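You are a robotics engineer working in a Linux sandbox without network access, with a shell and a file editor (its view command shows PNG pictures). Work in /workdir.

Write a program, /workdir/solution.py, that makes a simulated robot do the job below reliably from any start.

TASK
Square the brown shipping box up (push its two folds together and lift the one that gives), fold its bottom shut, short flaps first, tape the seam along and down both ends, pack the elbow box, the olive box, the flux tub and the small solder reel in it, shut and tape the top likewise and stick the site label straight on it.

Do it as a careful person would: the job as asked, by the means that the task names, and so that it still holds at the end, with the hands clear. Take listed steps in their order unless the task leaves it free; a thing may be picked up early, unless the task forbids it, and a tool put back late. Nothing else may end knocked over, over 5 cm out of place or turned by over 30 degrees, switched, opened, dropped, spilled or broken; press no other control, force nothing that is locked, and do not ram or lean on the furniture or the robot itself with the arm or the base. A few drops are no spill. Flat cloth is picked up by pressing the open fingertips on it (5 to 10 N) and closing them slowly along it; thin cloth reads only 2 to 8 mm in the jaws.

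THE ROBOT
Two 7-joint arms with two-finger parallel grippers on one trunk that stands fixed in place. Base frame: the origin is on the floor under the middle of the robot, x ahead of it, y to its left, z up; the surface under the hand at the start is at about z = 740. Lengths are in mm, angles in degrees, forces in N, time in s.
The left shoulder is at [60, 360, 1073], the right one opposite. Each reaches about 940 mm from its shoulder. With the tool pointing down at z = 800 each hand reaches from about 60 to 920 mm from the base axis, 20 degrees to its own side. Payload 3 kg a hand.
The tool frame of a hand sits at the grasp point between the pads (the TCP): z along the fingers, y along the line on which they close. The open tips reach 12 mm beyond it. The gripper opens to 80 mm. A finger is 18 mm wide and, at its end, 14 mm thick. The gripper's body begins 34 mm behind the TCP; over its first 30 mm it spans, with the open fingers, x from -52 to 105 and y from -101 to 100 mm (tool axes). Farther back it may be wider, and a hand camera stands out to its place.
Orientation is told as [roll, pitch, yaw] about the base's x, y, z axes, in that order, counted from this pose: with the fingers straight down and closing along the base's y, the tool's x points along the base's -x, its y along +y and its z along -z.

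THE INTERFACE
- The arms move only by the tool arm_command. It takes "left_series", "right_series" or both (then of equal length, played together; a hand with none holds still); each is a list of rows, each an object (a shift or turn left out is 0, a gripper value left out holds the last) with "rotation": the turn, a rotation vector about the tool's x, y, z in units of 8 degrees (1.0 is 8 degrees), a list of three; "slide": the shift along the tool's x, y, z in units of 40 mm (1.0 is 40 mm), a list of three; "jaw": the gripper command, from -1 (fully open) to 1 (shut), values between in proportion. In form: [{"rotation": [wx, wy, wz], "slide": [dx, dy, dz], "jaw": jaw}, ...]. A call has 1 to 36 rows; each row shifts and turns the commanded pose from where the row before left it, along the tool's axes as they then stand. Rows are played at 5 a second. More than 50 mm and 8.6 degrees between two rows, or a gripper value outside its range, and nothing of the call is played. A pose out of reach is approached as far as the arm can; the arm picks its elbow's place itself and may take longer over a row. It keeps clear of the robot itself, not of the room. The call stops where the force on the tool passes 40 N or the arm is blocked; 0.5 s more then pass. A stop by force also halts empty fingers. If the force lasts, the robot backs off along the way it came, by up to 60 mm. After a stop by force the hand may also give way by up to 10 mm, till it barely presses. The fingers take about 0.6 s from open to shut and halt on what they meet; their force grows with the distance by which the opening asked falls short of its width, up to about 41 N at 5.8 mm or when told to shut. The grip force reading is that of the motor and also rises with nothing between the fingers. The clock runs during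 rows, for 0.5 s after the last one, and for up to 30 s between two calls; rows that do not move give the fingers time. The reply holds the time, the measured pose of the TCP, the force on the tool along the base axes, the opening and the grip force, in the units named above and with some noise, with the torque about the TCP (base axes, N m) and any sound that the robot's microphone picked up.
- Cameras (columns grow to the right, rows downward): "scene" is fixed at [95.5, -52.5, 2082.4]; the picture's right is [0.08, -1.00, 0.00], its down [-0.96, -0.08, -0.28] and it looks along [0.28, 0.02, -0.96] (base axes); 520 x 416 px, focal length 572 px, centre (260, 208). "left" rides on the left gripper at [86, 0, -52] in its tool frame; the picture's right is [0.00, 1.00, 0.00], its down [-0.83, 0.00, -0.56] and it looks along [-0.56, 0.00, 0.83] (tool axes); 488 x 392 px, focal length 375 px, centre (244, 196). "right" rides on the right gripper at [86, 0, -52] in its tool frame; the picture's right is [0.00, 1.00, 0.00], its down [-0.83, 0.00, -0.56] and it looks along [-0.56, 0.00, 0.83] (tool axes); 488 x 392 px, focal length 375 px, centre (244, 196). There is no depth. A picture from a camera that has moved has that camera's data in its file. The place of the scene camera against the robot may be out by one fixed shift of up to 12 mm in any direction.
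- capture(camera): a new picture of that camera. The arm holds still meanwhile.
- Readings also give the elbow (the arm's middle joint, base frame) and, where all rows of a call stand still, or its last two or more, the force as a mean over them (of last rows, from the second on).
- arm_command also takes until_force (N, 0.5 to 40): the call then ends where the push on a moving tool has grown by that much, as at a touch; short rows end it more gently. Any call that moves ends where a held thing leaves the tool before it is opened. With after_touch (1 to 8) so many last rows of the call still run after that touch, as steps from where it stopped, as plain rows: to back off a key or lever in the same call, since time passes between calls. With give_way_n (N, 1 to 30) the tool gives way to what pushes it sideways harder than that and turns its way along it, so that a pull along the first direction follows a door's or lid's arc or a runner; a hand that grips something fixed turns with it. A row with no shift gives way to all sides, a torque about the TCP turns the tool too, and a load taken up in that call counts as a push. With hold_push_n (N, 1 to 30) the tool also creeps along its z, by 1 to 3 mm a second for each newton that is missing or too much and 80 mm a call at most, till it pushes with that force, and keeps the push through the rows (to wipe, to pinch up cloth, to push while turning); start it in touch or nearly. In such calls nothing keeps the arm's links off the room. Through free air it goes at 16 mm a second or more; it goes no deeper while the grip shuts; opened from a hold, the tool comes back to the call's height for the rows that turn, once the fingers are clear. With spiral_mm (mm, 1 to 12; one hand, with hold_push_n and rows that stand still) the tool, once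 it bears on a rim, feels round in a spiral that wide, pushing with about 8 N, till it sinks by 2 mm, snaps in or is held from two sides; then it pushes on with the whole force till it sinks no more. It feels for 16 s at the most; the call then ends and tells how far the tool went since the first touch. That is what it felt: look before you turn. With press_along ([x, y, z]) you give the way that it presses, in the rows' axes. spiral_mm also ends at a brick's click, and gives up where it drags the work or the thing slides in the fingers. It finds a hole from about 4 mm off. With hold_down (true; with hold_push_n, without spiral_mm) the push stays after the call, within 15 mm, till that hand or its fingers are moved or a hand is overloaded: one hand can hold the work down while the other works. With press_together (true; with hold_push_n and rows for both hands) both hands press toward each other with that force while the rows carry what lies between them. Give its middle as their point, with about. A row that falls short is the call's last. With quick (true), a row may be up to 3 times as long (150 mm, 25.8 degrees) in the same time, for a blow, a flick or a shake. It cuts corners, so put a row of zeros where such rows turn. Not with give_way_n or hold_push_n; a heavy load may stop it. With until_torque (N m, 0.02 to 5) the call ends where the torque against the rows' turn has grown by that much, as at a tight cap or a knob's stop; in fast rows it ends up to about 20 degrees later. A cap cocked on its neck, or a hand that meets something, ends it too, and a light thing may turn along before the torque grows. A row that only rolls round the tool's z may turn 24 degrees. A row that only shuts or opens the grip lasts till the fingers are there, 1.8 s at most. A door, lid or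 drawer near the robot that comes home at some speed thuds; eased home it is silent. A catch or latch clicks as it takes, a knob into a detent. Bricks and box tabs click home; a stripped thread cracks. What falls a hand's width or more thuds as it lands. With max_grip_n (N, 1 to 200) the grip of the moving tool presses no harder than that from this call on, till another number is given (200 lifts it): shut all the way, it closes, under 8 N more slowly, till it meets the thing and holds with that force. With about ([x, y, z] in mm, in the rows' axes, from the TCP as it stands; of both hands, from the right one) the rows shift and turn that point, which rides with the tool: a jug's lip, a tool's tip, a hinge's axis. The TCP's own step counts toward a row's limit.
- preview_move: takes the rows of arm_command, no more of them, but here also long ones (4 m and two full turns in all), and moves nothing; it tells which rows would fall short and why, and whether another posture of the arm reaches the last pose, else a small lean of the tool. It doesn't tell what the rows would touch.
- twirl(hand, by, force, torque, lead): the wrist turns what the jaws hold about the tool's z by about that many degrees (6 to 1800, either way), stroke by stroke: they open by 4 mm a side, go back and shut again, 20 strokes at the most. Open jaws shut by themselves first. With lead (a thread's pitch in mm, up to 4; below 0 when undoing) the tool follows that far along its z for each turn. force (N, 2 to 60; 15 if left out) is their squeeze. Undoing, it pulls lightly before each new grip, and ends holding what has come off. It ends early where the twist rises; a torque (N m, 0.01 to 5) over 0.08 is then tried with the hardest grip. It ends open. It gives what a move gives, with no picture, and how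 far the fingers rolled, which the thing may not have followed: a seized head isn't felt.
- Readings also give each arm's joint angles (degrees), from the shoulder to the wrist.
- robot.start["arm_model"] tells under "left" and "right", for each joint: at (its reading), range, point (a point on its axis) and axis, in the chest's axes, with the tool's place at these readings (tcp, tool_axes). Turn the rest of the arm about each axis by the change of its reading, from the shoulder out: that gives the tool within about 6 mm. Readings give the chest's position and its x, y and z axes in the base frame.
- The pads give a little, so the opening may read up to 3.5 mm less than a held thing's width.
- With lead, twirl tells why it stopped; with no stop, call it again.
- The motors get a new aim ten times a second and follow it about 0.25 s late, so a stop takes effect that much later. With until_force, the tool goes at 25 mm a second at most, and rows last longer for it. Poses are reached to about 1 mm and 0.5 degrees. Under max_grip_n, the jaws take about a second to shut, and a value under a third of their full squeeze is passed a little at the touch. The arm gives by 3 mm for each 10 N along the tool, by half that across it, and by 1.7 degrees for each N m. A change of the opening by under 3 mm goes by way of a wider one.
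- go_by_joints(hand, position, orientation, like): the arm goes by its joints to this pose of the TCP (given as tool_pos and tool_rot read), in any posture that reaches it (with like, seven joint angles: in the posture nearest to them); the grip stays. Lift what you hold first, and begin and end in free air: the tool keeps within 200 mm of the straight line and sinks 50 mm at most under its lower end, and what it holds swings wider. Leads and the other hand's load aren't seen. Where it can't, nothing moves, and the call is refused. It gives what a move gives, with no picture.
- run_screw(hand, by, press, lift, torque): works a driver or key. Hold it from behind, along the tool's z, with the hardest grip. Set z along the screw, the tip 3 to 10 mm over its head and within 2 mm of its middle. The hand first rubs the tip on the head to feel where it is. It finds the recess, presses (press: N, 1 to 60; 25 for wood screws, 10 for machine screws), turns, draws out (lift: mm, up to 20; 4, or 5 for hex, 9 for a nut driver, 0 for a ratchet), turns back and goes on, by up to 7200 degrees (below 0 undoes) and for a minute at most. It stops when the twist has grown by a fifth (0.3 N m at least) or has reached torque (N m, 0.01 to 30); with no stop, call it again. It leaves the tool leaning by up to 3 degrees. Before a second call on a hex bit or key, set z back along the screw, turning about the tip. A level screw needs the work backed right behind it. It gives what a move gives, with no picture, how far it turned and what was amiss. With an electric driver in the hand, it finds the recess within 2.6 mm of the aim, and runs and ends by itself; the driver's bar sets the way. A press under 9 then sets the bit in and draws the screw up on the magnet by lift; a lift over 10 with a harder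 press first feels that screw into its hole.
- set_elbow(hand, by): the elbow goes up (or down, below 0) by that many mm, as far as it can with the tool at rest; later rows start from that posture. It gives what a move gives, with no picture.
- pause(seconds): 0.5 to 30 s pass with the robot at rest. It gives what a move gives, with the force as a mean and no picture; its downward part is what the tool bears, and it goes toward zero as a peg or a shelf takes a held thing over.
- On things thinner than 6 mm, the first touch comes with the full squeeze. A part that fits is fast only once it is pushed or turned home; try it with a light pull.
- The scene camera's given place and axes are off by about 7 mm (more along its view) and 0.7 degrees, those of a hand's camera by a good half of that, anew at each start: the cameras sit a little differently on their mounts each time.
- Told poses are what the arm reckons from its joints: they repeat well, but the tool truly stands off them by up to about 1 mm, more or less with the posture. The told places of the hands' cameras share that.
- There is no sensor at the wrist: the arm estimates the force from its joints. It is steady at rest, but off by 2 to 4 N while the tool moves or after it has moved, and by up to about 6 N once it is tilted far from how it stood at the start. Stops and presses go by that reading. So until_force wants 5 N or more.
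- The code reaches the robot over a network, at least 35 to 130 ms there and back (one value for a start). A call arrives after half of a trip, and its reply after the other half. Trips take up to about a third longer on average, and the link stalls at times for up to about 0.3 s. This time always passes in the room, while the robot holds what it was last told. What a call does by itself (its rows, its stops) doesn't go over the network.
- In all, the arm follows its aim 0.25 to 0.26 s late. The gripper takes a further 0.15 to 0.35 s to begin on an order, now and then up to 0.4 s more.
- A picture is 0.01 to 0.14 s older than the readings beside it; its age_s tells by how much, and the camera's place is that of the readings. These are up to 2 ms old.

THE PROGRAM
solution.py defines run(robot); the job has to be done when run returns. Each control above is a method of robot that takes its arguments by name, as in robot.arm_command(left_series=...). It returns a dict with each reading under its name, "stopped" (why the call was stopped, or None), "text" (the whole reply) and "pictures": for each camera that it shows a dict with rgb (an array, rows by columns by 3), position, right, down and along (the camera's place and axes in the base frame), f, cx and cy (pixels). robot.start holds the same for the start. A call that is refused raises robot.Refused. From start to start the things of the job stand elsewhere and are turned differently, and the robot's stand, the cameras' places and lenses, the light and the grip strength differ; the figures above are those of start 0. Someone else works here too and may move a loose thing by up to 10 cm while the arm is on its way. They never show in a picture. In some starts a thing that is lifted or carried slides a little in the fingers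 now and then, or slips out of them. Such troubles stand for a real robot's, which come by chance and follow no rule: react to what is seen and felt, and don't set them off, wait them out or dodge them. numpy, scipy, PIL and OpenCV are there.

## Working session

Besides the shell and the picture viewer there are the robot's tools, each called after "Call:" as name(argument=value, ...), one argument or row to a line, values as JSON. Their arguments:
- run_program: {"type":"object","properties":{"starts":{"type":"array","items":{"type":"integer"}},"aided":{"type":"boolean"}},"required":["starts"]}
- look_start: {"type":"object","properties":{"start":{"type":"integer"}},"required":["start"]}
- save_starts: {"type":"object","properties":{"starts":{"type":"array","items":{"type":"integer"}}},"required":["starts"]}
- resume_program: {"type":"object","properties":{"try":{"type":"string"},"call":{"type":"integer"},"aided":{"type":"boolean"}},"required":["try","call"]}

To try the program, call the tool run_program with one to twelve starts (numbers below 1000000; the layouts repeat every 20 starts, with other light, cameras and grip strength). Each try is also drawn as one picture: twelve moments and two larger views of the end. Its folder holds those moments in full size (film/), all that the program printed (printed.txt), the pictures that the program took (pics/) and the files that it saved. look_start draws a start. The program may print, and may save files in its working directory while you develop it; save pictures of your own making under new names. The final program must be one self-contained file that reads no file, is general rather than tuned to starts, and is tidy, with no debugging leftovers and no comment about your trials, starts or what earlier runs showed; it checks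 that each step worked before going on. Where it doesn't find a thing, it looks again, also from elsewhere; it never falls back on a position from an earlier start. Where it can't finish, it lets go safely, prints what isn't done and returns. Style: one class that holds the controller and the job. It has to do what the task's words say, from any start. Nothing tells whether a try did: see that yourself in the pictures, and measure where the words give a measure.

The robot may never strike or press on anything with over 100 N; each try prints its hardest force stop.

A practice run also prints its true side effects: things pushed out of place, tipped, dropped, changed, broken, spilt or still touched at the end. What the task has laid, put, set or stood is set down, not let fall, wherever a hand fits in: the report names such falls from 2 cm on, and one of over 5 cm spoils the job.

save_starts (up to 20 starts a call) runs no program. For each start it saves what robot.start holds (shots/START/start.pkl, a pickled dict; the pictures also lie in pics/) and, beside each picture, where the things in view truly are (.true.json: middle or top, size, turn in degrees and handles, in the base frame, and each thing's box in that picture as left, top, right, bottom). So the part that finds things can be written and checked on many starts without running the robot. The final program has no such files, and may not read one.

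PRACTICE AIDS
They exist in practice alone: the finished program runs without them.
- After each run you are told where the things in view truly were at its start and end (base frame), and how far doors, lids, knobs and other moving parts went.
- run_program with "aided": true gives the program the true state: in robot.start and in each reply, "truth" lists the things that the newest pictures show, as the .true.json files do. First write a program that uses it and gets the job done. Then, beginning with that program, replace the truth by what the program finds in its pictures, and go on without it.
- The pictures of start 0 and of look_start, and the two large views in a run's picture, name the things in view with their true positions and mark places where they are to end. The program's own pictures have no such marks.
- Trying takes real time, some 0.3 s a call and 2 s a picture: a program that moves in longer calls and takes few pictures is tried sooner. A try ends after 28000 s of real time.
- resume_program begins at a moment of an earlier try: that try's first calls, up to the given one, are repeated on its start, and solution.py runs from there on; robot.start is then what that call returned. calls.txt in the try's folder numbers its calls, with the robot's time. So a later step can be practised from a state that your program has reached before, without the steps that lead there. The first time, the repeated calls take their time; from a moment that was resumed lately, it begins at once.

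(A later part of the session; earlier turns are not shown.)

```bash
cd /workdir && cat dev/p1.py
```

```text
"""Sets up a shipping box, packs it, tapes it shut and labels it.

Lengths are in mm and angles in degrees. A pose is a pair (position, axes). A place on the table is
[x, y, yaw]. At the box, v points across it away from the robot and u along its seam to the right.
"""
import math

import cv2
import numpy as np
from scipy.ndimage import map_coordinates
from scipy.optimize import minimize
from scipy.spatial.transform import Rotation

HANDS = ('left', 'right')
UP = np.array([0.0, 0.0, 1.0])
FINGERS_DOWN = np.diag([-1.0, 1.0, -1.0])
SHOULDER = {'left': (60, 360), 'right': (60, -360)}
HOME = {'left': (450, 300, 1150), 'right': (450, -500, 1150)}
PLAIN_POSTURE = [0, -15, 0, 130, 0, 60, 0]
ELBOW_BACK = [92, 37, -27, 94, -32, 69, -60]
ELBOW_WIDE = [70, -55, -100, 135, -70, 55, -150]
CLAMPING = {'left': [-40, 45, 75, 135, 125, 35, -80], 'right': [-30, 10, 0, 145, 75, 90, -45]}
REACHING_AHEAD = [30, 10, 15, 120, -90, 40, -150]
CAMERA_IN_TOOL = (86, 0, -52)
FINGERTIP_DEPTH = 101.7
# Where to look from, in turn: so far ahead of, to the left of and farther from where a thing is expected.
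VIEWS = ((0, 0, 0), (0, 0, 120), (-60, 0, 0), (60, 0, 0), (0, 60, 0), (0, -60, 0),
         (-110, 0, 120), (110, 0, 120), (0, 150, 120), (0, -150, 120))
TABLE = 740.0
TABLE_TINT = (-0.13, -0.18)
SAFE_HEIGHT = 1120.0
ATTEMPTS = 4

LONG, SHORT, WALL, FLAP, CARD = 240.0, 170.0, 101.0, 86.0, 3.5
HALF_U, HALF_V = LONG / 2 + CARD, SHORT / 2 + CARD
RIM_INVERTED, RIM_UPRIGHT = TABLE + FLAP + WALL, TABLE + CARD + WALL
TOP_INVERTED, TOP_UPRIGHT = RIM_INVERTED + 2, RIM_UPRIGHT + 1
SPREAD = -22.0
# For each quarter turn of the box: its bottom flaps, the spot (v, z) of the end walls that the fingers hold, the
# angle by which the cameras first stand out towards the robot, the tools' first and last lean, and their opening.
TURNS = {1: ((0, 0), (-10, 52), 60, (28, 28), 50),
         2: ((90, 90), (-52, 15), 60, (28, 28), 50),
         3: ((90, 90), (-40, 60), 90, (10, 39), 36)}

# The gun as it lies: x towards its nose, z up, from the middle of its outline.
GUN_LEVEL = 769.0
GUN_GRIP = (-127.0, -17.5, 0.0)
GUN_CORE = (33.0, 9.0, 27.0)
GUN_ROLLER = (141.0, -50.0, 0.0)
GUN_REACH = GUN_ROLLER[0] - GUN_GRIP[0]
ROLLER_RADIUS = 12.6
ROLLER_ON_WALL = HALF_U + ROLLER_RADIUS
GUN_HANGING = np.array([[0.0, 0.0, 1.0], [0.0, -1.0, 0.0], [1.0, 0.0, 0.0]])
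GUN_IN_LINE = 66.0
# The ways in which it can rest: rolled about its handle, and with its nose raised, by these angles.
FACE_UP, FACE_DOWN, ON_ROLL, ON_ROLLER = GUN_RESTS = (0, 0), (180, 0), (-90, 22), (90, 7)
NEAREST_GRIP = 312.0
TAIL = 45.0
END_LEAN = -82.0
WEAK_GRIP, FEEBLE_GRIP, JAB_SLIDE = 31.0, 25.0, 3.0
PADS_GIVE, GAP_PER_DEGREE, MOST_PRISED = 1.8, 0.36, 18.0

TRAY_FLOOR, TRAY_RIM = 744.0, 752.0
# name: length, width, height, what marks its top, place across the box, the item that it stands on
ITEMS = {
    'elbow box': (76, 48, 40, 'blue', 40, None),
    'olive box': (54, 40, 32, 'yellow', -32, None),
    'flux tub': (52, 52, 40, 'red', 33, 'elbow box'),
    'small solder reel': (52, 52, 30, 'hole', -29, 'olive box'),
}
REEL_HOLE = 13.0
LABEL_LENGTH, LABEL_WIDTH, LABEL_LEVEL, LABEL_ACROSS = 114.0, 76.0, 815.0, -43.0


class Trouble(Exception):
    """A step did not go as it should."""


class NotFound(Trouble):
    """A thing showed in none of the pictures."""


def vec(*values):
    return np.array(values, float)


def sind(angle):
    return math.sin(math.radians(angle))


def cosd(angle):
    return math.cos(math.radians(angle))


def wrap(angle, period=360):
    return (angle + period / 2) % period - period / 2


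def turned(axis, angle):
    return Rotation.from_rotvec(np.asarray(axis, float) * math.radians(angle)).as_matrix()


def tool_axes(along, camera_side):
    """The axes of a tool whose fingers point one way while its camera stands out to another."""
    z = along / np.linalg.norm(along)
    x = camera_side - (camera_side @ z) * z
    x = x / np.linalg.norm(x)
    return np.column_stack([x, np.cross(z, x), z])


def touching(point, axes, spot):
    """The pose that brings a spot of the tool to a point."""
    return point - axes @ vec(*spot), axes


def shifted(pose, shift):
    return pose[0] + shift, pose[1]


def box_frame(place, height):
    """The middle of a place at some height, with its directions u and v."""
    v = vec(cosd(place[2]), sind(place[2]), 0)
    return vec(place[0], place[1], height), np.cross(v, UP), v


def block(xs, ys, zs):
    return np.array([(x, y, z) for x in xs for y in ys for z in zs], float)


def drum(x, y, radius, zs):
    return np.array([(x + radius * cosd(a), y + radius * sind(a), z) for a in range(0, 360, 15) for z in zs])


def ring(x, y, radius, half_width, zs):
    return [drum(x + radius * cosd(a), y + radius * sind(a), half_width, zs) for a in range(0, 360, 20)]


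def carton(quarters, bottom, top):
    """The squared box on the table as a shape.

    It has been rolled away from the robot by so many quarter turns from upright; bottom and top
    are the angles by which its (short, long) flaps are folded in.
    """
    plates = []
    for reach, span, order, kind in ((HALF_U, HALF_V, [1, 0, 2], 0), (HALF_V, HALF_U, [0, 1, 2], 1)):
        for side in (1, -1):
            plates.append(block([side * reach], [-span, span], [-WALL / 2, WALL / 2])[:, order])
            for end, angle in ((-1, bottom[kind]), (1, top[kind])):
                hinge = WALL / 2 + CARD * sind(angle)
                edges = ((reach, hinge), (reach - FLAP * sind(angle), hinge + FLAP * cosd(angle)))
                plates.append(np.array([(side * a, b, end * z) for a, z in edges
                                        for b in (4 - span, span - 4)])[:, order])
    plates = np.array(plates) @ turned((0, 1, 0), 90 * quarters).T
    return {'brown': list(plates + UP * (TABLE - plates[..., 2].min()))}


def item_top(name, size=None):
    length, width, height = size or ITEMS[name][:3]
    colour, z = ITEMS[name][3], [TRAY_FLOOR + height]
    if colour == 'hole':
        return {colour: [drum(0, 0, REEL_HOLE / 2, z)], 'glossy green': ring(0, 0, REEL_HOLE, 2, z)}
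    if length == width:
        return {colour: [drum(0, 0, width / 2, z)]}
    ends = [-length / 2, length / 2]
    return {colour: [block(ends, [1, width / 2], z)], 'white': [block(ends, [-width / 2, 1], z)]}


def item_body(length, width, zs):
    return drum(0, 0, width / 2, zs) if length == width else block(*vec(-1, 1) * [[length], [width]] / 2, zs)


def tumbled_item(length, width, height):
    x, y, z = vec(-1, 1) * length / 2, vec(-1, 1) * width / 2, [TABLE + height / 2]
    margin = [block(side * (x[1] + vec(10, 22)), y, z) for side in (1, -1)]
    margin += [block(x, side * (y[1] + vec(10, 22)), z) for side in (1, -1)]
    return {'foreign': [item_body(length, width, [TABLE, TABLE + height])], 'bare': margin}


def label_sheet(level):
    return {'white': [block([-LABEL_LENGTH / 2, LABEL_LENGTH / 2], [-LABEL_WIDTH / 2, LABEL_WIDTH / 2], [level])]}


def outline(corners, place):
    return ((corners @ turned(UP, place[2]).T)[:, :2] + place[:2]).astype(np.float32)


def depth_in(corners, point):
    """How deep a point lies within an outline; below 0 outside."""
    return cv2.pointPolygonTest(cv2.convexHull(corners), (float(point[0]), float(point[1])), True)


def hand_underside(gap):
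    return np.vstack([block([-31, 31], np.linspace(-101, 101, 9), [-34]), block([-52], [-17, 17], [-45, -62, -80]),
                      block([45, 65, 85, 105], [-20, 20], [-37]), block([-9, 9], [-gap / 2 - 14, gap / 2 + 14], [12])])


def resting(points, rest):
    """Points of the gun as they stand when it rests on the table in one of its ways."""
    axes = turned((0, 1, 0), -rest[1]) @ turned((1, 0, 0), rest[0])
    return points @ axes.T + UP * (TABLE - (GUN_BODY @ axes.T)[:, 2].min())


def fallen_gun(rest):
    if rest == FACE_DOWN:
        tape = [resting(piece, rest) for piece in ring(33, 9, 47, 6, [-25]) if piece[:, 1].min() > 20]
    else:
        roll = resting(GUN_ROLL, rest)
        tape = [roll[roll[:, 2] > roll[:, 2].mean() + 15], resting(drum(141, -50, 11, [-22, 22]), rest)]
    handle = resting(block([-153, -46], [-28, -7], [-15, 15]), rest)
    return {'red': [handle], 'tape': tape,
            'not red': [(handle - handle.mean(0)) * (1, 0.3, 0) + handle.mean(0) + (0, aside, 0) for aside in (-28, 28)]}


GUN_ROLL = drum(33, 9, 55, [-29, 28])
GUN_BODY = np.vstack([GUN_ROLL, block([-153, -90], [-28, -7], [0]), drum(141, -50, 13, [0])[::3]])
# A shape names, for each colour, the convex pieces that show it.
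FLAT_BOX = {'brown': [block([-136, 136], [-205, 205], [TABLE + 8])]}
LABEL_ON_FEEDER = {**label_sheet(LABEL_LEVEL), 'dark': [block([62, 80], [-50, 50], [812])]
                   + [block([-15, 62], [side * 43, side * 54], [812]) for side in (1, -1)]}
LYING_GUN = {'red': [drum(33, 9, 38, [797]), block([-153, -24], [-28, -7], [754, 785])],
             'brown': ring(33, 9, 47, 6, [794])}
GUN_SHAPES = [LYING_GUN] + [fallen_gun(rest) for rest in GUN_RESTS[1:]]


class Packer:
    def __init__(self, robot):
        self.robot = robot
        self.readings = {}
        self.rips = 0
        self.note(robot.start)
        self.aim = {hand: self.pose(hand) for hand in HANDS}
        self.mount_error = {hand: np.zeros(3) for hand in HANDS}
        self.sight_error = {hand: np.zeros(2) for hand in HANDS}
        self.colour_cast = {hand: np.zeros(2) for hand in HANDS}
        self.view = None
        self.box = None
        self.gun = None
        self.gun_rest = None
        self.gun_home = None
        self.gun_berth = None
        self.elbow_room = None
        self.label = None
        self.items = {}
        self.dropped = set()
        self.placed = set()
        self.lying_place = None
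        self.work_place = None
        self.roller_in_tool = None
        self.gun_in_tool = None
        self.core_size = None
        self.core_depth = None
        self.handle_width = None
        self.release = None
        self.lost_at = None

    # ---------------------------------------------------------------- moving

    def note(self, reply):
        self.readings.update(reply)
        self.rips += sum(line.count('rip') for line in reply['text'].splitlines() if line.startswith('heard'))
        return reply

    def pose(self, hand):
        turn = Rotation.from_euler('xyz', self.readings[hand + '_tool_rot'], degrees=True).as_matrix()
        return vec(*self.readings[hand + '_tool_pos']), turn @ FINGERS_DOWN

    def force(self, hand):
        return vec(*self.readings[hand + '_ft_force'])

    def opening(self, hand):
        return self.readings[hand + '_finger_gap']

    def pause(self, seconds):
        self.note(self.robot.pause(seconds=seconds))

    def grip(self, hand, gap, squeeze=200):
        rows = [{'jaw': 1 - gap / 40}] + [{}] * 3
        for _ in range(2):
            if not self.note(self.robot.arm_command(**{hand + '_series': rows}, max_grip_n=squeeze))['stopped']:
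                break

    def rows_through(self, ways, step, turn):
        """Rows that lead each hand from its commanded pose through its list of poses, in step."""
        rows = {hand: [] for hand in ways}
        at = {hand: self.aim[hand] for hand in ways}
        for k in range(max(map(len, ways.values()))):
            goals = {hand: way[min(k, len(way) - 1)] for hand, way in ways.items()}
            shifts = {hand: goals[hand][0] - at[hand][0] for hand in ways}
            turns = {hand: Rotation.from_matrix(at[hand][1].T @ goals[hand][1]).as_rotvec() for hand in ways}
            count = math.ceil(max([0.5] + [np.linalg.norm(shifts[hand]) / step for hand in ways]
                                  + [math.degrees(np.linalg.norm(turns[hand])) / turn for hand in ways]))
            for hand in ways:
                for i in range(count):
                    axes = at[hand][1] @ Rotation.from_rotvec(turns[hand] * i / count).as_matrix()
                    rows[hand].append({'slide': (axes.T @ shifts[hand] / count / 40).tolist(),
                                       'rotation': (np.degrees(turns[hand]) / count / 8).tolist()})
            at = goals
        return rows

    def attempt(self, left=None, right=None, step=45, turn=8, gap=None, pressing=False, **options):
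        """Moves through lists of poses and tells whether the hands got to the end.

        A hand that is pressing goes on from its commanded pose, a free one from its measured pose.
        """
        ways = {hand: way for hand, way in zip(HANDS, (left, right)) if way}
        if not pressing:
            self.aim.update({hand: self.pose(hand) for hand in ways})
        rows = self.rows_through(ways, step, turn)
        if gap is not None:
            for series in rows.values():
                series[0]['jaw'] = 1 - gap / 40
        for first in range(0, max(map(len, rows.values())), 36):
            part = {hand + '_series': series[first:first + 36] for hand, series in rows.items()}
            reply = self.note(self.robot.arm_command(**part, **options))
            if reply['stopped'] or 'out of reach' in reply['text']:
                self.aim.update({hand: self.pose(hand) for hand in ways})
                if 'left the tool' in (reply['stopped'] or ''):
                    self.lost_at = self.pose('left' if 'left hand' in reply['stopped'] else 'right')[0]
                    raise Trouble('what was held slipped out of the fingers')
                return False
        self.aim.update({hand: way[-1] for hand, way in ways.items()})
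        return True

    def move(self, *ways, **options):
        if not self.attempt(*ways, **options):
            raise Trouble(self.readings['stopped'] or 'a pose was out of reach')

    def move_both(self, pairs, **options):
        self.move([pair[0] for pair in pairs], [pair[1] for pair in pairs], **options)

    @staticmethod
    def tilt_and_yaw(axes, near):
        """Splits an orientation into a tilt and a yaw, which is counted within half a turn of a given one."""
        hinge = np.cross(-UP, axes[:, 2])
        size = np.linalg.norm(hinge)
        tilt = hinge / max(size, 1e-9) * math.atan2(size, -axes[2, 2])
        level = Rotation.from_rotvec(-tilt).as_matrix() @ axes @ FINGERS_DOWN
        return np.append(tilt, near + wrap(math.degrees(math.atan2(level[1, 0], level[0, 0])) - near))

    def way_over(self, hand, goal, height):
        """Up to a height, across while the wrist turns the way that it can, and down to a pose."""
        sense = 1 if hand == 'left' else -1
        rolled = sense * (self.readings[hand + '_joint angles'][6] - 30)
        ends = [np.concatenate([position[:2], [max(position[2], height)], self.tilt_and_yaw(axes, near)])
                for (position, axes), near in ((self.pose(hand), rolled), (goal, -sense * 75))]
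        return [(at[:3], Rotation.from_rotvec(at[3:6]).as_matrix() @ turned(UP, at[6]) @ FINGERS_DOWN)
                for at in np.linspace(*ends, 7)] + [goal]

    def travel(self, left=None, right=None, height=SAFE_HEIGHT, gap=None):
< truncated lines 350-459 >
.../ 0.08, (-0.56 - blue) / 0.08, (0.9 - red) / 0.1),
            'table': surely((-0.02 - red) / 0.05, (-0.06 - blue) / 0.05, (red + 0.4) / 0.1),
            'red': surely((red - 0.25) / 0.15, (red + blue - 0.15) / 0.15, (blue + 0.4) / 0.1),
            'blue': surely((blue - red - 0.25) / 0.12, blue / 0.05, (value - 0.6) / 0.1),
            'yellow': surely((-0.1 - blue) / 0.08, (0.04 - 0.25 * blue - red) / 0.06, (red + 0.11) / 0.05,
                             (value - 0.6) / 0.1),
            'hole': surely((0.58 - value / cv2.morphologyEx(value, cv2.MORPH_CLOSE, np.ones((25, 25)))) / 0.15),
            'glossy green': surely(np.maximum(-0.08 - red, value - 0.8) / 0.1, (value - 0.13) / 0.05),
            'dark': surely((0.62 - value) / 0.1, plain),
            'white': surely((value - 0.6) / 0.38, plain),
        }
        for name in ('blue', 'yellow', 'white', 'tape'):
            colours[name] = cv2.morphologyEx(colours[name], cv2.MORPH_CLOSE, np.ones((7, 7)))
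        foreign = surely(-colours['table'], -colours['brown'], (value - 0.3) / 0.1)
        colours['foreign'] = np.maximum(foreign, colours['yellow'])
        colours['bare'] = np.maximum(colours['table'], np.minimum(-foreign, 0))
        colours['not red'] = -colours['red']
        offset = self.mount_error[hand] - np.append(self.sight_error[hand], 0) * FINGERTIP_DEPTH
        return {'position': vec(*picture['position']) + axes @ offset, 'axes': axes, 'focal': picture['f'],
                'middle': vec(picture['cx'], picture['cy']) - 0.5 - self.sight_error[hand] * picture['f'],
                'colours': colours, 'warmth': red - blue, 'brightness': np.log(rgb[..., 1])}

    def look(self, hand):
        self.view = self.develop(hand, self.capture(hand))
        return self.view

    @staticmethod
    def viewpoint(hand, point, distance, slant=19, around=0):
        """The pose from which a hand's camera sees a point, from the side of that arm's shoulder or around it."""
        azimuth = around + math.degrees(math.atan2(point[1] - SHOULDER[hand][1], point[0] - SHOULDER[hand][0]))
        axes = turned(UP, azimuth) @ turned((0, 1, 0), 15) @ FINGERS_DOWN
        sight = turned(UP, azimuth) @ vec(sind(slant), 0, -cosd(slant))
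        return touching(point - sight * distance, axes, CAMERA_IN_TOOL)

    def look_from(self, hand, viewpoint):
        """Looks from a viewpoint, or from as near to it as the hand gets."""
        try:
            self.travel(**{hand: viewpoint}, height=min(SAFE_HEIGHT, viewpoint[0][2] + 80), gap=80)
        except Trouble:
            if self.readings['stopped']:
                raise
        return self.look(hand)

    @staticmethod
    def pixels(view, points):
        seen = (points - view['position']) @ view['axes']
        return view['middle'] + view['focal'] * seen[..., :2] / np.maximum(seen[..., 2:], 1)

    def sample(self, layer, points):
        """The values of a layer of the last picture at some points in space; 0 outside of the picture."""
        return map_coordinates(layer, self.pixels(self.view, points).T[::-1], order=1)

    @staticmethod
    def on_level(view, pixels, level):
        rays = np.column_stack([(pixels - view['middle']) / view['focal'], np.ones(len(pixels))]) @ view['axes'].T
        return view['position'] + rays * ((level - view['position'][2]) / np.minimum(rays[:, 2:], -0.05))

    def overlap(self, view, shape, origin, axes):
        """The sum of a picture's agreement with a shape over the shape's pixels, and their number."""
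        total = count = 0
        for colour, pieces in shape.items():
            mask = np.zeros(view['colours'][colour].shape, np.uint8)
            for piece in pieces:
                corners = np.clip(self.pixels(view, piece @ axes.T + origin), -4000, 4000)
                cv2.fillConvexPoly(mask, cv2.convexHull(np.round(corners * 16).astype(np.int32)), 1, shift=4)
            area = cv2.countNonZero(mask)
            total += cv2.mean(view['colours'][colour], mask)[0] * area
            count += area
        return total, count

    def agreement(self, view, shape, place):
        return self.overlap(view, shape, vec(place[0], place[1], 0), turned(UP, place[2]))

    @staticmethod
    def climb(gain, start, steps):
        for scale in (1.0, 0.4):
            simplex = np.vstack([start, start + np.diag(steps) * scale])
            start = minimize(lambda x: -gain(x), start, method='Nelder-Mead',
                             options={'initial_simplex': simplex, 'xatol': 0.1, 'fatol': 1e9, 'maxfev': 150}).x
        return start

    def fit(self, view, shape, guess):
        """The place near a guess where a shape agrees best with a picture, and how well (1 at best)."""
        place = self.climb(lambda p: self.agreement(view, shape, p)[0], vec(*guess), (8, 8, 5))
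        total, count = self.agreement(view, shape, place)
        return place, total / max(count, 50)

    def spot(self, view, shape, yaws, least=0.6):
        """Searches a whole picture for a shape, from the patches that have its first piece's colour and size."""
        colour, pieces = next(iter(shape.items()))
        single = colour != 'brown'
        corners = pieces[0] if single else np.vstack(pieces)
        size = cv2.contourArea(cv2.convexHull(corners[:, :2].astype(np.float32)))
        level, middle = corners[:, 2].max(), corners.mean(0)
        mask = (view['colours'][colour] > (0.6 if colour == 'white' else 0)).astype(np.uint8)
        mask = cv2.morphologyEx(mask, cv2.MORPH_OPEN, np.ones((3, 3)))
        best, quality = None, least
        for border in cv2.findContours(mask, cv2.RETR_LIST, cv2.CHAIN_APPROX_SIMPLE)[0]:
            patch = cv2.convexHull(self.on_level(view, border[:, 0], level)[:, :2].astype(np.float32))
            cut_off = border.min() == 0 or (border[:, 0] >= vec(*mask.shape[::-1]) - 1).any()
            if (single and cut_off) or not 0.45 < cv2.contourArea(patch) / size < (1.9 if single else 4):
                continue
            centre = vec(*cv2.minAreaRect(patch)[0], 0)
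            guesses = [np.append((centre - turned(UP, yaw) @ middle)[:2], yaw) for yaw in yaws]
            place, match = self.fit(view, shape, max(guesses, key=lambda p: self.agreement(view, shape, p)[0]))
            if match > quality and all(self.agreement(view, dict([part]), place)[0] > 0 for part in shape.items()):
                best, quality = place, match
        return best

    def recognise(self, view, shapes, yaws):
        """The place of a thing in a picture, if it shows there, and which of some shapes fits it best."""
        spotted = [self.spot(view, shape, yaws) for shape in shapes]
        first = next((place for place in spotted if place is not None), None)
        if first is None:
            return None, None
        places = [self.fit(view, shape, first if place is None else place)[0] for shape, place in zip(shapes, spotted)]
        best = int(np.argmax([self.agreement(view, *pair)[0] for pair in zip(shapes, places)]))
        return places[best], best

    def find(self, name, hand, shapes, guess, distance, yaws, slant=19):
        """Looks at where a thing is expected, and round about if it is not there, and recognises it."""
        target = vec(guess[0], guess[1], max(piece[:, 2].max() for pieces in shapes[0].values() for piece in pieces))
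        for _ in range(4):
            for ahead, aside, farther in VIEWS:
                pose = self.viewpoint(hand, target + vec(ahead, aside, 0), distance + farther, slant)
                place, which = self.recognise(self.look_from(hand, pose), shapes, yaws)
                if place is not None and math.dist(place[:2], target[:2]) > 0.12 * distance:
                    target[:2] = place[:2]
                    break
                if place is not None and not farther:
                    return place, which
            else:
                break
        raise NotFound(f'the {name} was not found')

    def still_there(self, hand, shape, place):
        """A last look before the fingers go down, since someone may have moved the thing."""
        view = self.look(hand)
        total, count = self.agreement(view, shape, place)
        seen, match = self.fit(view, shape, place)
        gained = self.agreement(view, shape, seen)[0] - total
        return match > 0 and (gained < 0.04 * count or math.dist(seen[:2], place[:2]) < 12)

    def find_box(self, *shapes, distance=370):
        """Finds the box and tells which of some shapes it has."""
        self.box, which = self.find('box', 'right', shapes, self.box, distance, range(-40, 41, 10))
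        return which

    def expect_box(self, *shapes):
        if self.find_box(*shapes):
            raise Trouble('the box does not look as it should')

    def find_gun(self):
        guess, self.lost_at = self.gun if self.lost_at is None else self.lost_at, None
        self.gun, which = self.find('tape gun', 'right', GUN_SHAPES, guess, 420, range(0, 360, 8))
        self.gun[2], self.gun_rest = wrap(self.gun[2]), GUN_RESTS[which]

    def find_item(self, name):
        """Finds an item by its top or, if it has tumbled in a fall, by its outline. Returns its size and shape."""
        def find_as(shapes):
            self.items[name], which = self.find(name, 'left', list(shapes.values()), self.items[name], 280,
                                                range(0, 360, 15), 6)
            return list(shapes.items())[which]

        length, width, height = ITEMS[name][:3]
        sizes = ((length, width, height), (length, height, width), (width, height, length))
        printed = sizes[:2] if name in self.dropped and length > width else sizes[:1]
        try:
            return find_as({size: item_top(name, size) for size in printed})
        except NotFound:
            if name not in self.dropped:
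                raise
        return find_as({size: tumbled_item(*size) for size in sizes})

    def find_label(self):
        self.label = self.find('label', 'left', [LABEL_ON_FEEDER], self.label, 330, range(-40, 41, 10), 12)[0]

    def align_camera(self, hand, shape, place, level, around):
        """Finds how a camera is tilted on its mount: seen from two sides, a thing must lie at one place."""
        point = vec(place[0], place[1], level)
        places, levers = [], []
        for angle in (0, around):
            view = self.look_from(hand, self.viewpoint(hand, point, 380, 22, angle))
            seen, match = self.fit(view, shape, place)
            if match < 0.5:
                return
            axes, distance = view['axes'], np.linalg.norm(point - view['position'])
            places.append(seen[:2])
            levers.append((distance - FINGERTIP_DEPTH) * (axes - np.outer(axes[:, 2], axes[2] / axes[2, 2]))[:2, :2])
        if abs(np.linalg.det(levers[0] - levers[1])) > 250 ** 2:
            tilt = np.linalg.solve(levers[0] - levers[1], places[1] - places[0])
            if np.linalg.norm(tilt) < math.radians(2):
                self.sight_error[hand] += tilt

    def align_cameras(self):
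        self.find_gun()
        self.gun_home = self.gun_berth = self.gun
        self.align_camera('right', LYING_GUN, self.gun, 797, 130)
        self.go_home('right')
        self.find_label()
        self.align_camera('left', LABEL_ON_FEEDER, self.label, LABEL_LEVEL, -130)

    def survey(self):
        """Looks the table over, and chooses where to lay the squared box and where to work on it."""
        axes = turned((0, 1, 0), 15) @ FINGERS_DOWN
        sought = {'box': (FLAT_BOX, range(-40, 41, 10)), 'tape gun': (LYING_GUN, range(-60, 61, 8)),
                  'label': (LABEL_ON_FEEDER, range(-40, 41, 10))}
        sought.update({name: (item_top(name), range(0, 360, 15)) for name in ITEMS})
        rounds = (((330, 150), (330, -470)), ((440, 260), (380, -230)), ((470, 40), (480, -480)),
                  ((330, 330), (520, -230)), ((380, 40), (400, -650)))
        pictures = {hand: [self.robot.start['pictures'][hand]] for hand in HANDS}
        found, edges = {}, []
        for number, cameras in enumerate(rounds):
            self.travel(*(touching(vec(x, y, 1270), axes, CAMERA_IN_TOOL) for x, y in cameras), gap=80)
            for hand in HANDS:
                pictures[hand].append(self.capture(hand))
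                self.calibrate(hand, pictures[hand])
                view = self.develop(hand, pictures[hand][-1])
                if number == 0:
                    rows = np.nonzero((view['colours']['table'][:, 120:-120] > 0).mean(1) > 0.3)[0]
                    edges += [self.on_level(view, np.array([[view['middle'][0], row]]), TABLE)[0, 0] for row in rows[:1]]
                for name, (shape, yaws) in sought.items():
                    if name not in found and (hand == 'right') == (name in ('box', 'tape gun')):
                        place = self.spot(view, shape, yaws)
                        if place is not None:
                            found[name] = place
            if number and len(found) > 3 and all(name in found or name in ITEMS for name in sought):
                break
        else:
            raise Trouble('not found: ' + ', '.join(name for name in sought if name not in found))
        self.box, self.gun, self.label = found['box'], found['tape gun'], found['label']
        among_items = np.median([found[name] for name in ITEMS if name in found], 0)
        for name in ITEMS:
            if name in found and math.dist(found[name][:2], among_items[:2]) < 140:
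                self.items[name] = found[name]
            else:
                self.items[name] = among_items
                self.find_item(name)
        self.align_cameras()
        nearest = outline(FLAT_BOX['brown'][0], self.box)[:, 0].min()
        x = max([490.0] + [min(edge, nearest) + 115 for edge in edges])
        beside = [place[1] - 65 for place in self.items.values()]
        beside += [corner[1] for corner in self.feeder_outline() if corner[0] < x + 180]
        y = float(np.clip(min(beside) - HALF_U - 35, -200, -160))
        self.work_place = vec(x, y, 0)

    def feeder_outline(self):
        return outline(block(np.linspace(-57, 86, 6), [-60, 60], [0]), self.label)

    def box_obstacle(self, spread=0):
        corners = block([-HALF_V - spread, HALF_V + spread], [-HALF_U, HALF_U], [0])
        return outline(corners, self.box), RIM_UPRIGHT + FLAP

    def obstacles(self, but=None):
        """The things to the left of the box, each as an outline with the height of its top."""
        things = [(outline(item_body(*ITEMS[name][:2], [0]), place), TRAY_FLOOR + ITEMS[name][2])
                  for name, place in self.items.items() if name != but]
        return things + [(self.feeder_outline(), LABEL_LEVEL)]

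    @staticmethod
    def clearance(pose, gap, obstacles):
        points = hand_underside(gap) @ pose[1].T + pose[0]
        return min(max(point[2] - top, -depth_in(corners, point)) for corners, top in obstacles for point in points)
```

```bash
cd /workdir && sed -n 348,462p dev/p1.py
```

```text
    def travel(self, left=None, right=None, height=SAFE_HEIGHT, gap=None):
        goals = {hand: goal for hand, goal in zip(HANDS, (left, right)) if goal}
        if self.attempt(**{hand: self.way_over(hand, goal, height) for hand, goal in goals.items()}, gap=gap):
            return
        if self.readings['stopped']:
            raise Trouble(self.readings['stopped'])
        for hand, goal in goals.items():
            way = self.way_over(hand, goal, height)
            if self.attempt(**{hand: way}):
                continue
            self.swing(hand, way[-2])
            self.move(**{hand: [goal]})

    def swing(self, hand, pose, **options):
        orientation = Rotation.from_matrix(pose[1] @ FINGERS_DOWN).as_euler('xyz', degrees=True)
        try:
            self.note(self.robot.go_by_joints(hand=hand, position=pose[0].tolist(),
                                              orientation=orientation.tolist(), **options))
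        except self.robot.Refused as refusal:
            raise Trouble(f'the {hand} hand found no way: {refusal}') from refusal

    def reach(self, hand, pose, posture):
        """Takes a hand to a pose in free air, if it can with its arm in a certain posture."""
        try:
            self.swing(hand, pose, like=posture)
        except Trouble:
            self.travel(**{hand: pose})

    @staticmethod
    def outward_lean(hand, position, within, share=1):
        """The turn that leans a hand outwards within some distance of its shoulder, which the elbow needs."""
        outwards = np.append(position[:2] - SHOULDER[hand], 0)
        distance = np.linalg.norm(outwards)
        return turned(np.cross(UP, outwards / distance), np.clip((within - distance) / 5, 0, 16) * share)

    def raise_elbow(self, hand, height):
        missing = height - self.readings[hand + '_elbow'][2]
        if missing > 20:
            self.note(self.robot.set_elbow(hand=hand, by=missing))

    def unwind(self, hand):
        """Brings an arm whose shoulder or elbow has wound up back into its plain posture."""
        joints = self.readings[hand + '_joint angles']
        if max(abs(joints[0]), abs(joints[2]), 2 * abs(joints[4])) > 60:
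            self.reach(hand, self.pose(hand), PLAIN_POSTURE)

    def go_home(self, *hands):
        self.travel(**{hand: (vec(*HOME[hand]), FINGERS_DOWN) for hand in hands or HANDS})
        for hand in hands or HANDS:
            self.unwind(hand)

    def withdraw(self, step=15, **shifts):
        """Shifts hands from where they stand, as far as they get."""
        self.attempt(**{hand: [shifted(self.pose(hand), shift)] for hand, shift in shifts.items()}, step=step)

    def let_go(self):
        """Puts down what the hands hold, lifts them from wherever a step left them and takes them home."""
        if self.release:
            self.release()
            self.release = None
        self.withdraw(**{hand: UP * np.clip(SAFE_HEIGHT - self.pose(hand)[0][2], 0, 200) for hand in HANDS})
        for hand in HANDS:
            self.go_home(hand)
            self.swing(hand, self.pose(hand), like=PLAIN_POSTURE)

    # ---------------------------------------------------------------- seeing

    def calibrate(self, hand, pictures):
        """Reads a camera's colour cast off the table and its mounting error off the open fingertips."""
        rgb = cv2.GaussianBlur(pictures[-1]['rgb'], (0, 0), 1.2) + 4.0
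        red, blue = np.log(rgb[..., 0] / rgb[..., 1]), np.log(rgb[..., 2] / rgb[..., 1])
        tints = np.stack([red, blue], 2)[(red < 0.1) & (blue > -0.45) & (rgb[..., 1] > 60) & (rgb.max(2) < 250)]
        table = np.median(tints[tints.sum(1) <= np.percentile(tints.sum(1), 25)], 0)
        for _ in range(3):
            table = np.median(tints[np.linalg.norm(tints - table, axis=1) < 0.09], 0)
        self.colour_cast[hand] = table - TABLE_TINT
        bright = np.max([cv2.GaussianBlur(picture['rgb'], (0, 0), 0.8).max(2) for picture in pictures], 0)[270:]
        pads = []
        for corner in (bright[:, :160], bright[:, :-161:-1]):
            dark = (corner < np.median(corner[75:95, 55:75]) + 18).astype(np.uint8)
            parts = cv2.connectedComponents(cv2.morphologyEx(dark, cv2.MORPH_OPEN, np.ones((3, 3))))[1]
            rows, columns = np.nonzero(parts == np.median(parts[75:95, 55:75]))
            if not len(rows) or rows.min() == 0 or columns.max() > 135:
                return
            pads.append((columns.max(), rows.min() + 270))
        (left_reach, left_top), (right_reach, right_top) = pads
        if abs(left_top - right_top) < 7:
            focal, middle_x, middle_y = (pictures[-1][key] for key in ('f', 'cx', 'cy'))
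            depth = focal * 80 / (2 * middle_x - left_reach - right_reach - 1)
            self.mount_error[hand] = vec((right_reach - left_reach) / 2 * depth / focal,
                                         32.2 - ((left_top + right_top) / 2 - middle_y) * depth / focal,
                                         FINGERTIP_DEPTH - depth)

    def capture(self, hand):
        return self.robot.capture(camera=hand)['pictures'][hand]

    def develop(self, hand, picture):
        """A picture with its camera's corrected place and, for each colour, how surely each pixel has it."""
        axes = np.column_stack([picture[key] for key in ('right', 'down', 'along')])
        gains = np.exp(-np.insert(self.colour_cast[hand], 1, 0))
        rgb = np.minimum((cv2.GaussianBlur(picture['rgb'], (0, 0), 0.8) + 4.0) * gains, 259 * gains.min())
        red, blue = np.log(rgb[..., 0] / rgb[..., 1]), np.log(rgb[..., 2] / rgb[..., 1])
        value = rgb.max(2) / np.percentile(rgb.max(2), 99.5)

        def surely(*margins):
            return np.clip(np.min(margins, 0), -1, 1).astype(np.float32)

        plain = 4 - np.hypot(red, blue) / 0.07
        colours = {
            'brown': surely((red - 0.06) / 0.08, (-0.27 - blue) / 0.07, (0.85 - red) / 0.1),
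            'tape': surely((red - 0.15) / 0.08, (-0.56 - blue) / 0.08, (0.9 - red) / 0.1),
            'table': surely((-0.02 - red) / 0.05, (-0.06 - blue) / 0.05, (red + 0.4) / 0.1),
            'red': surely((red - 0.25) / 0.15, (red + blue - 0.15) / 0.15, (blue + 0.4) / 0.1),
            'blue': surely((blue - red - 0.25) / 0.12, blue / 0.05, (value - 0.6) / 0.1),
```

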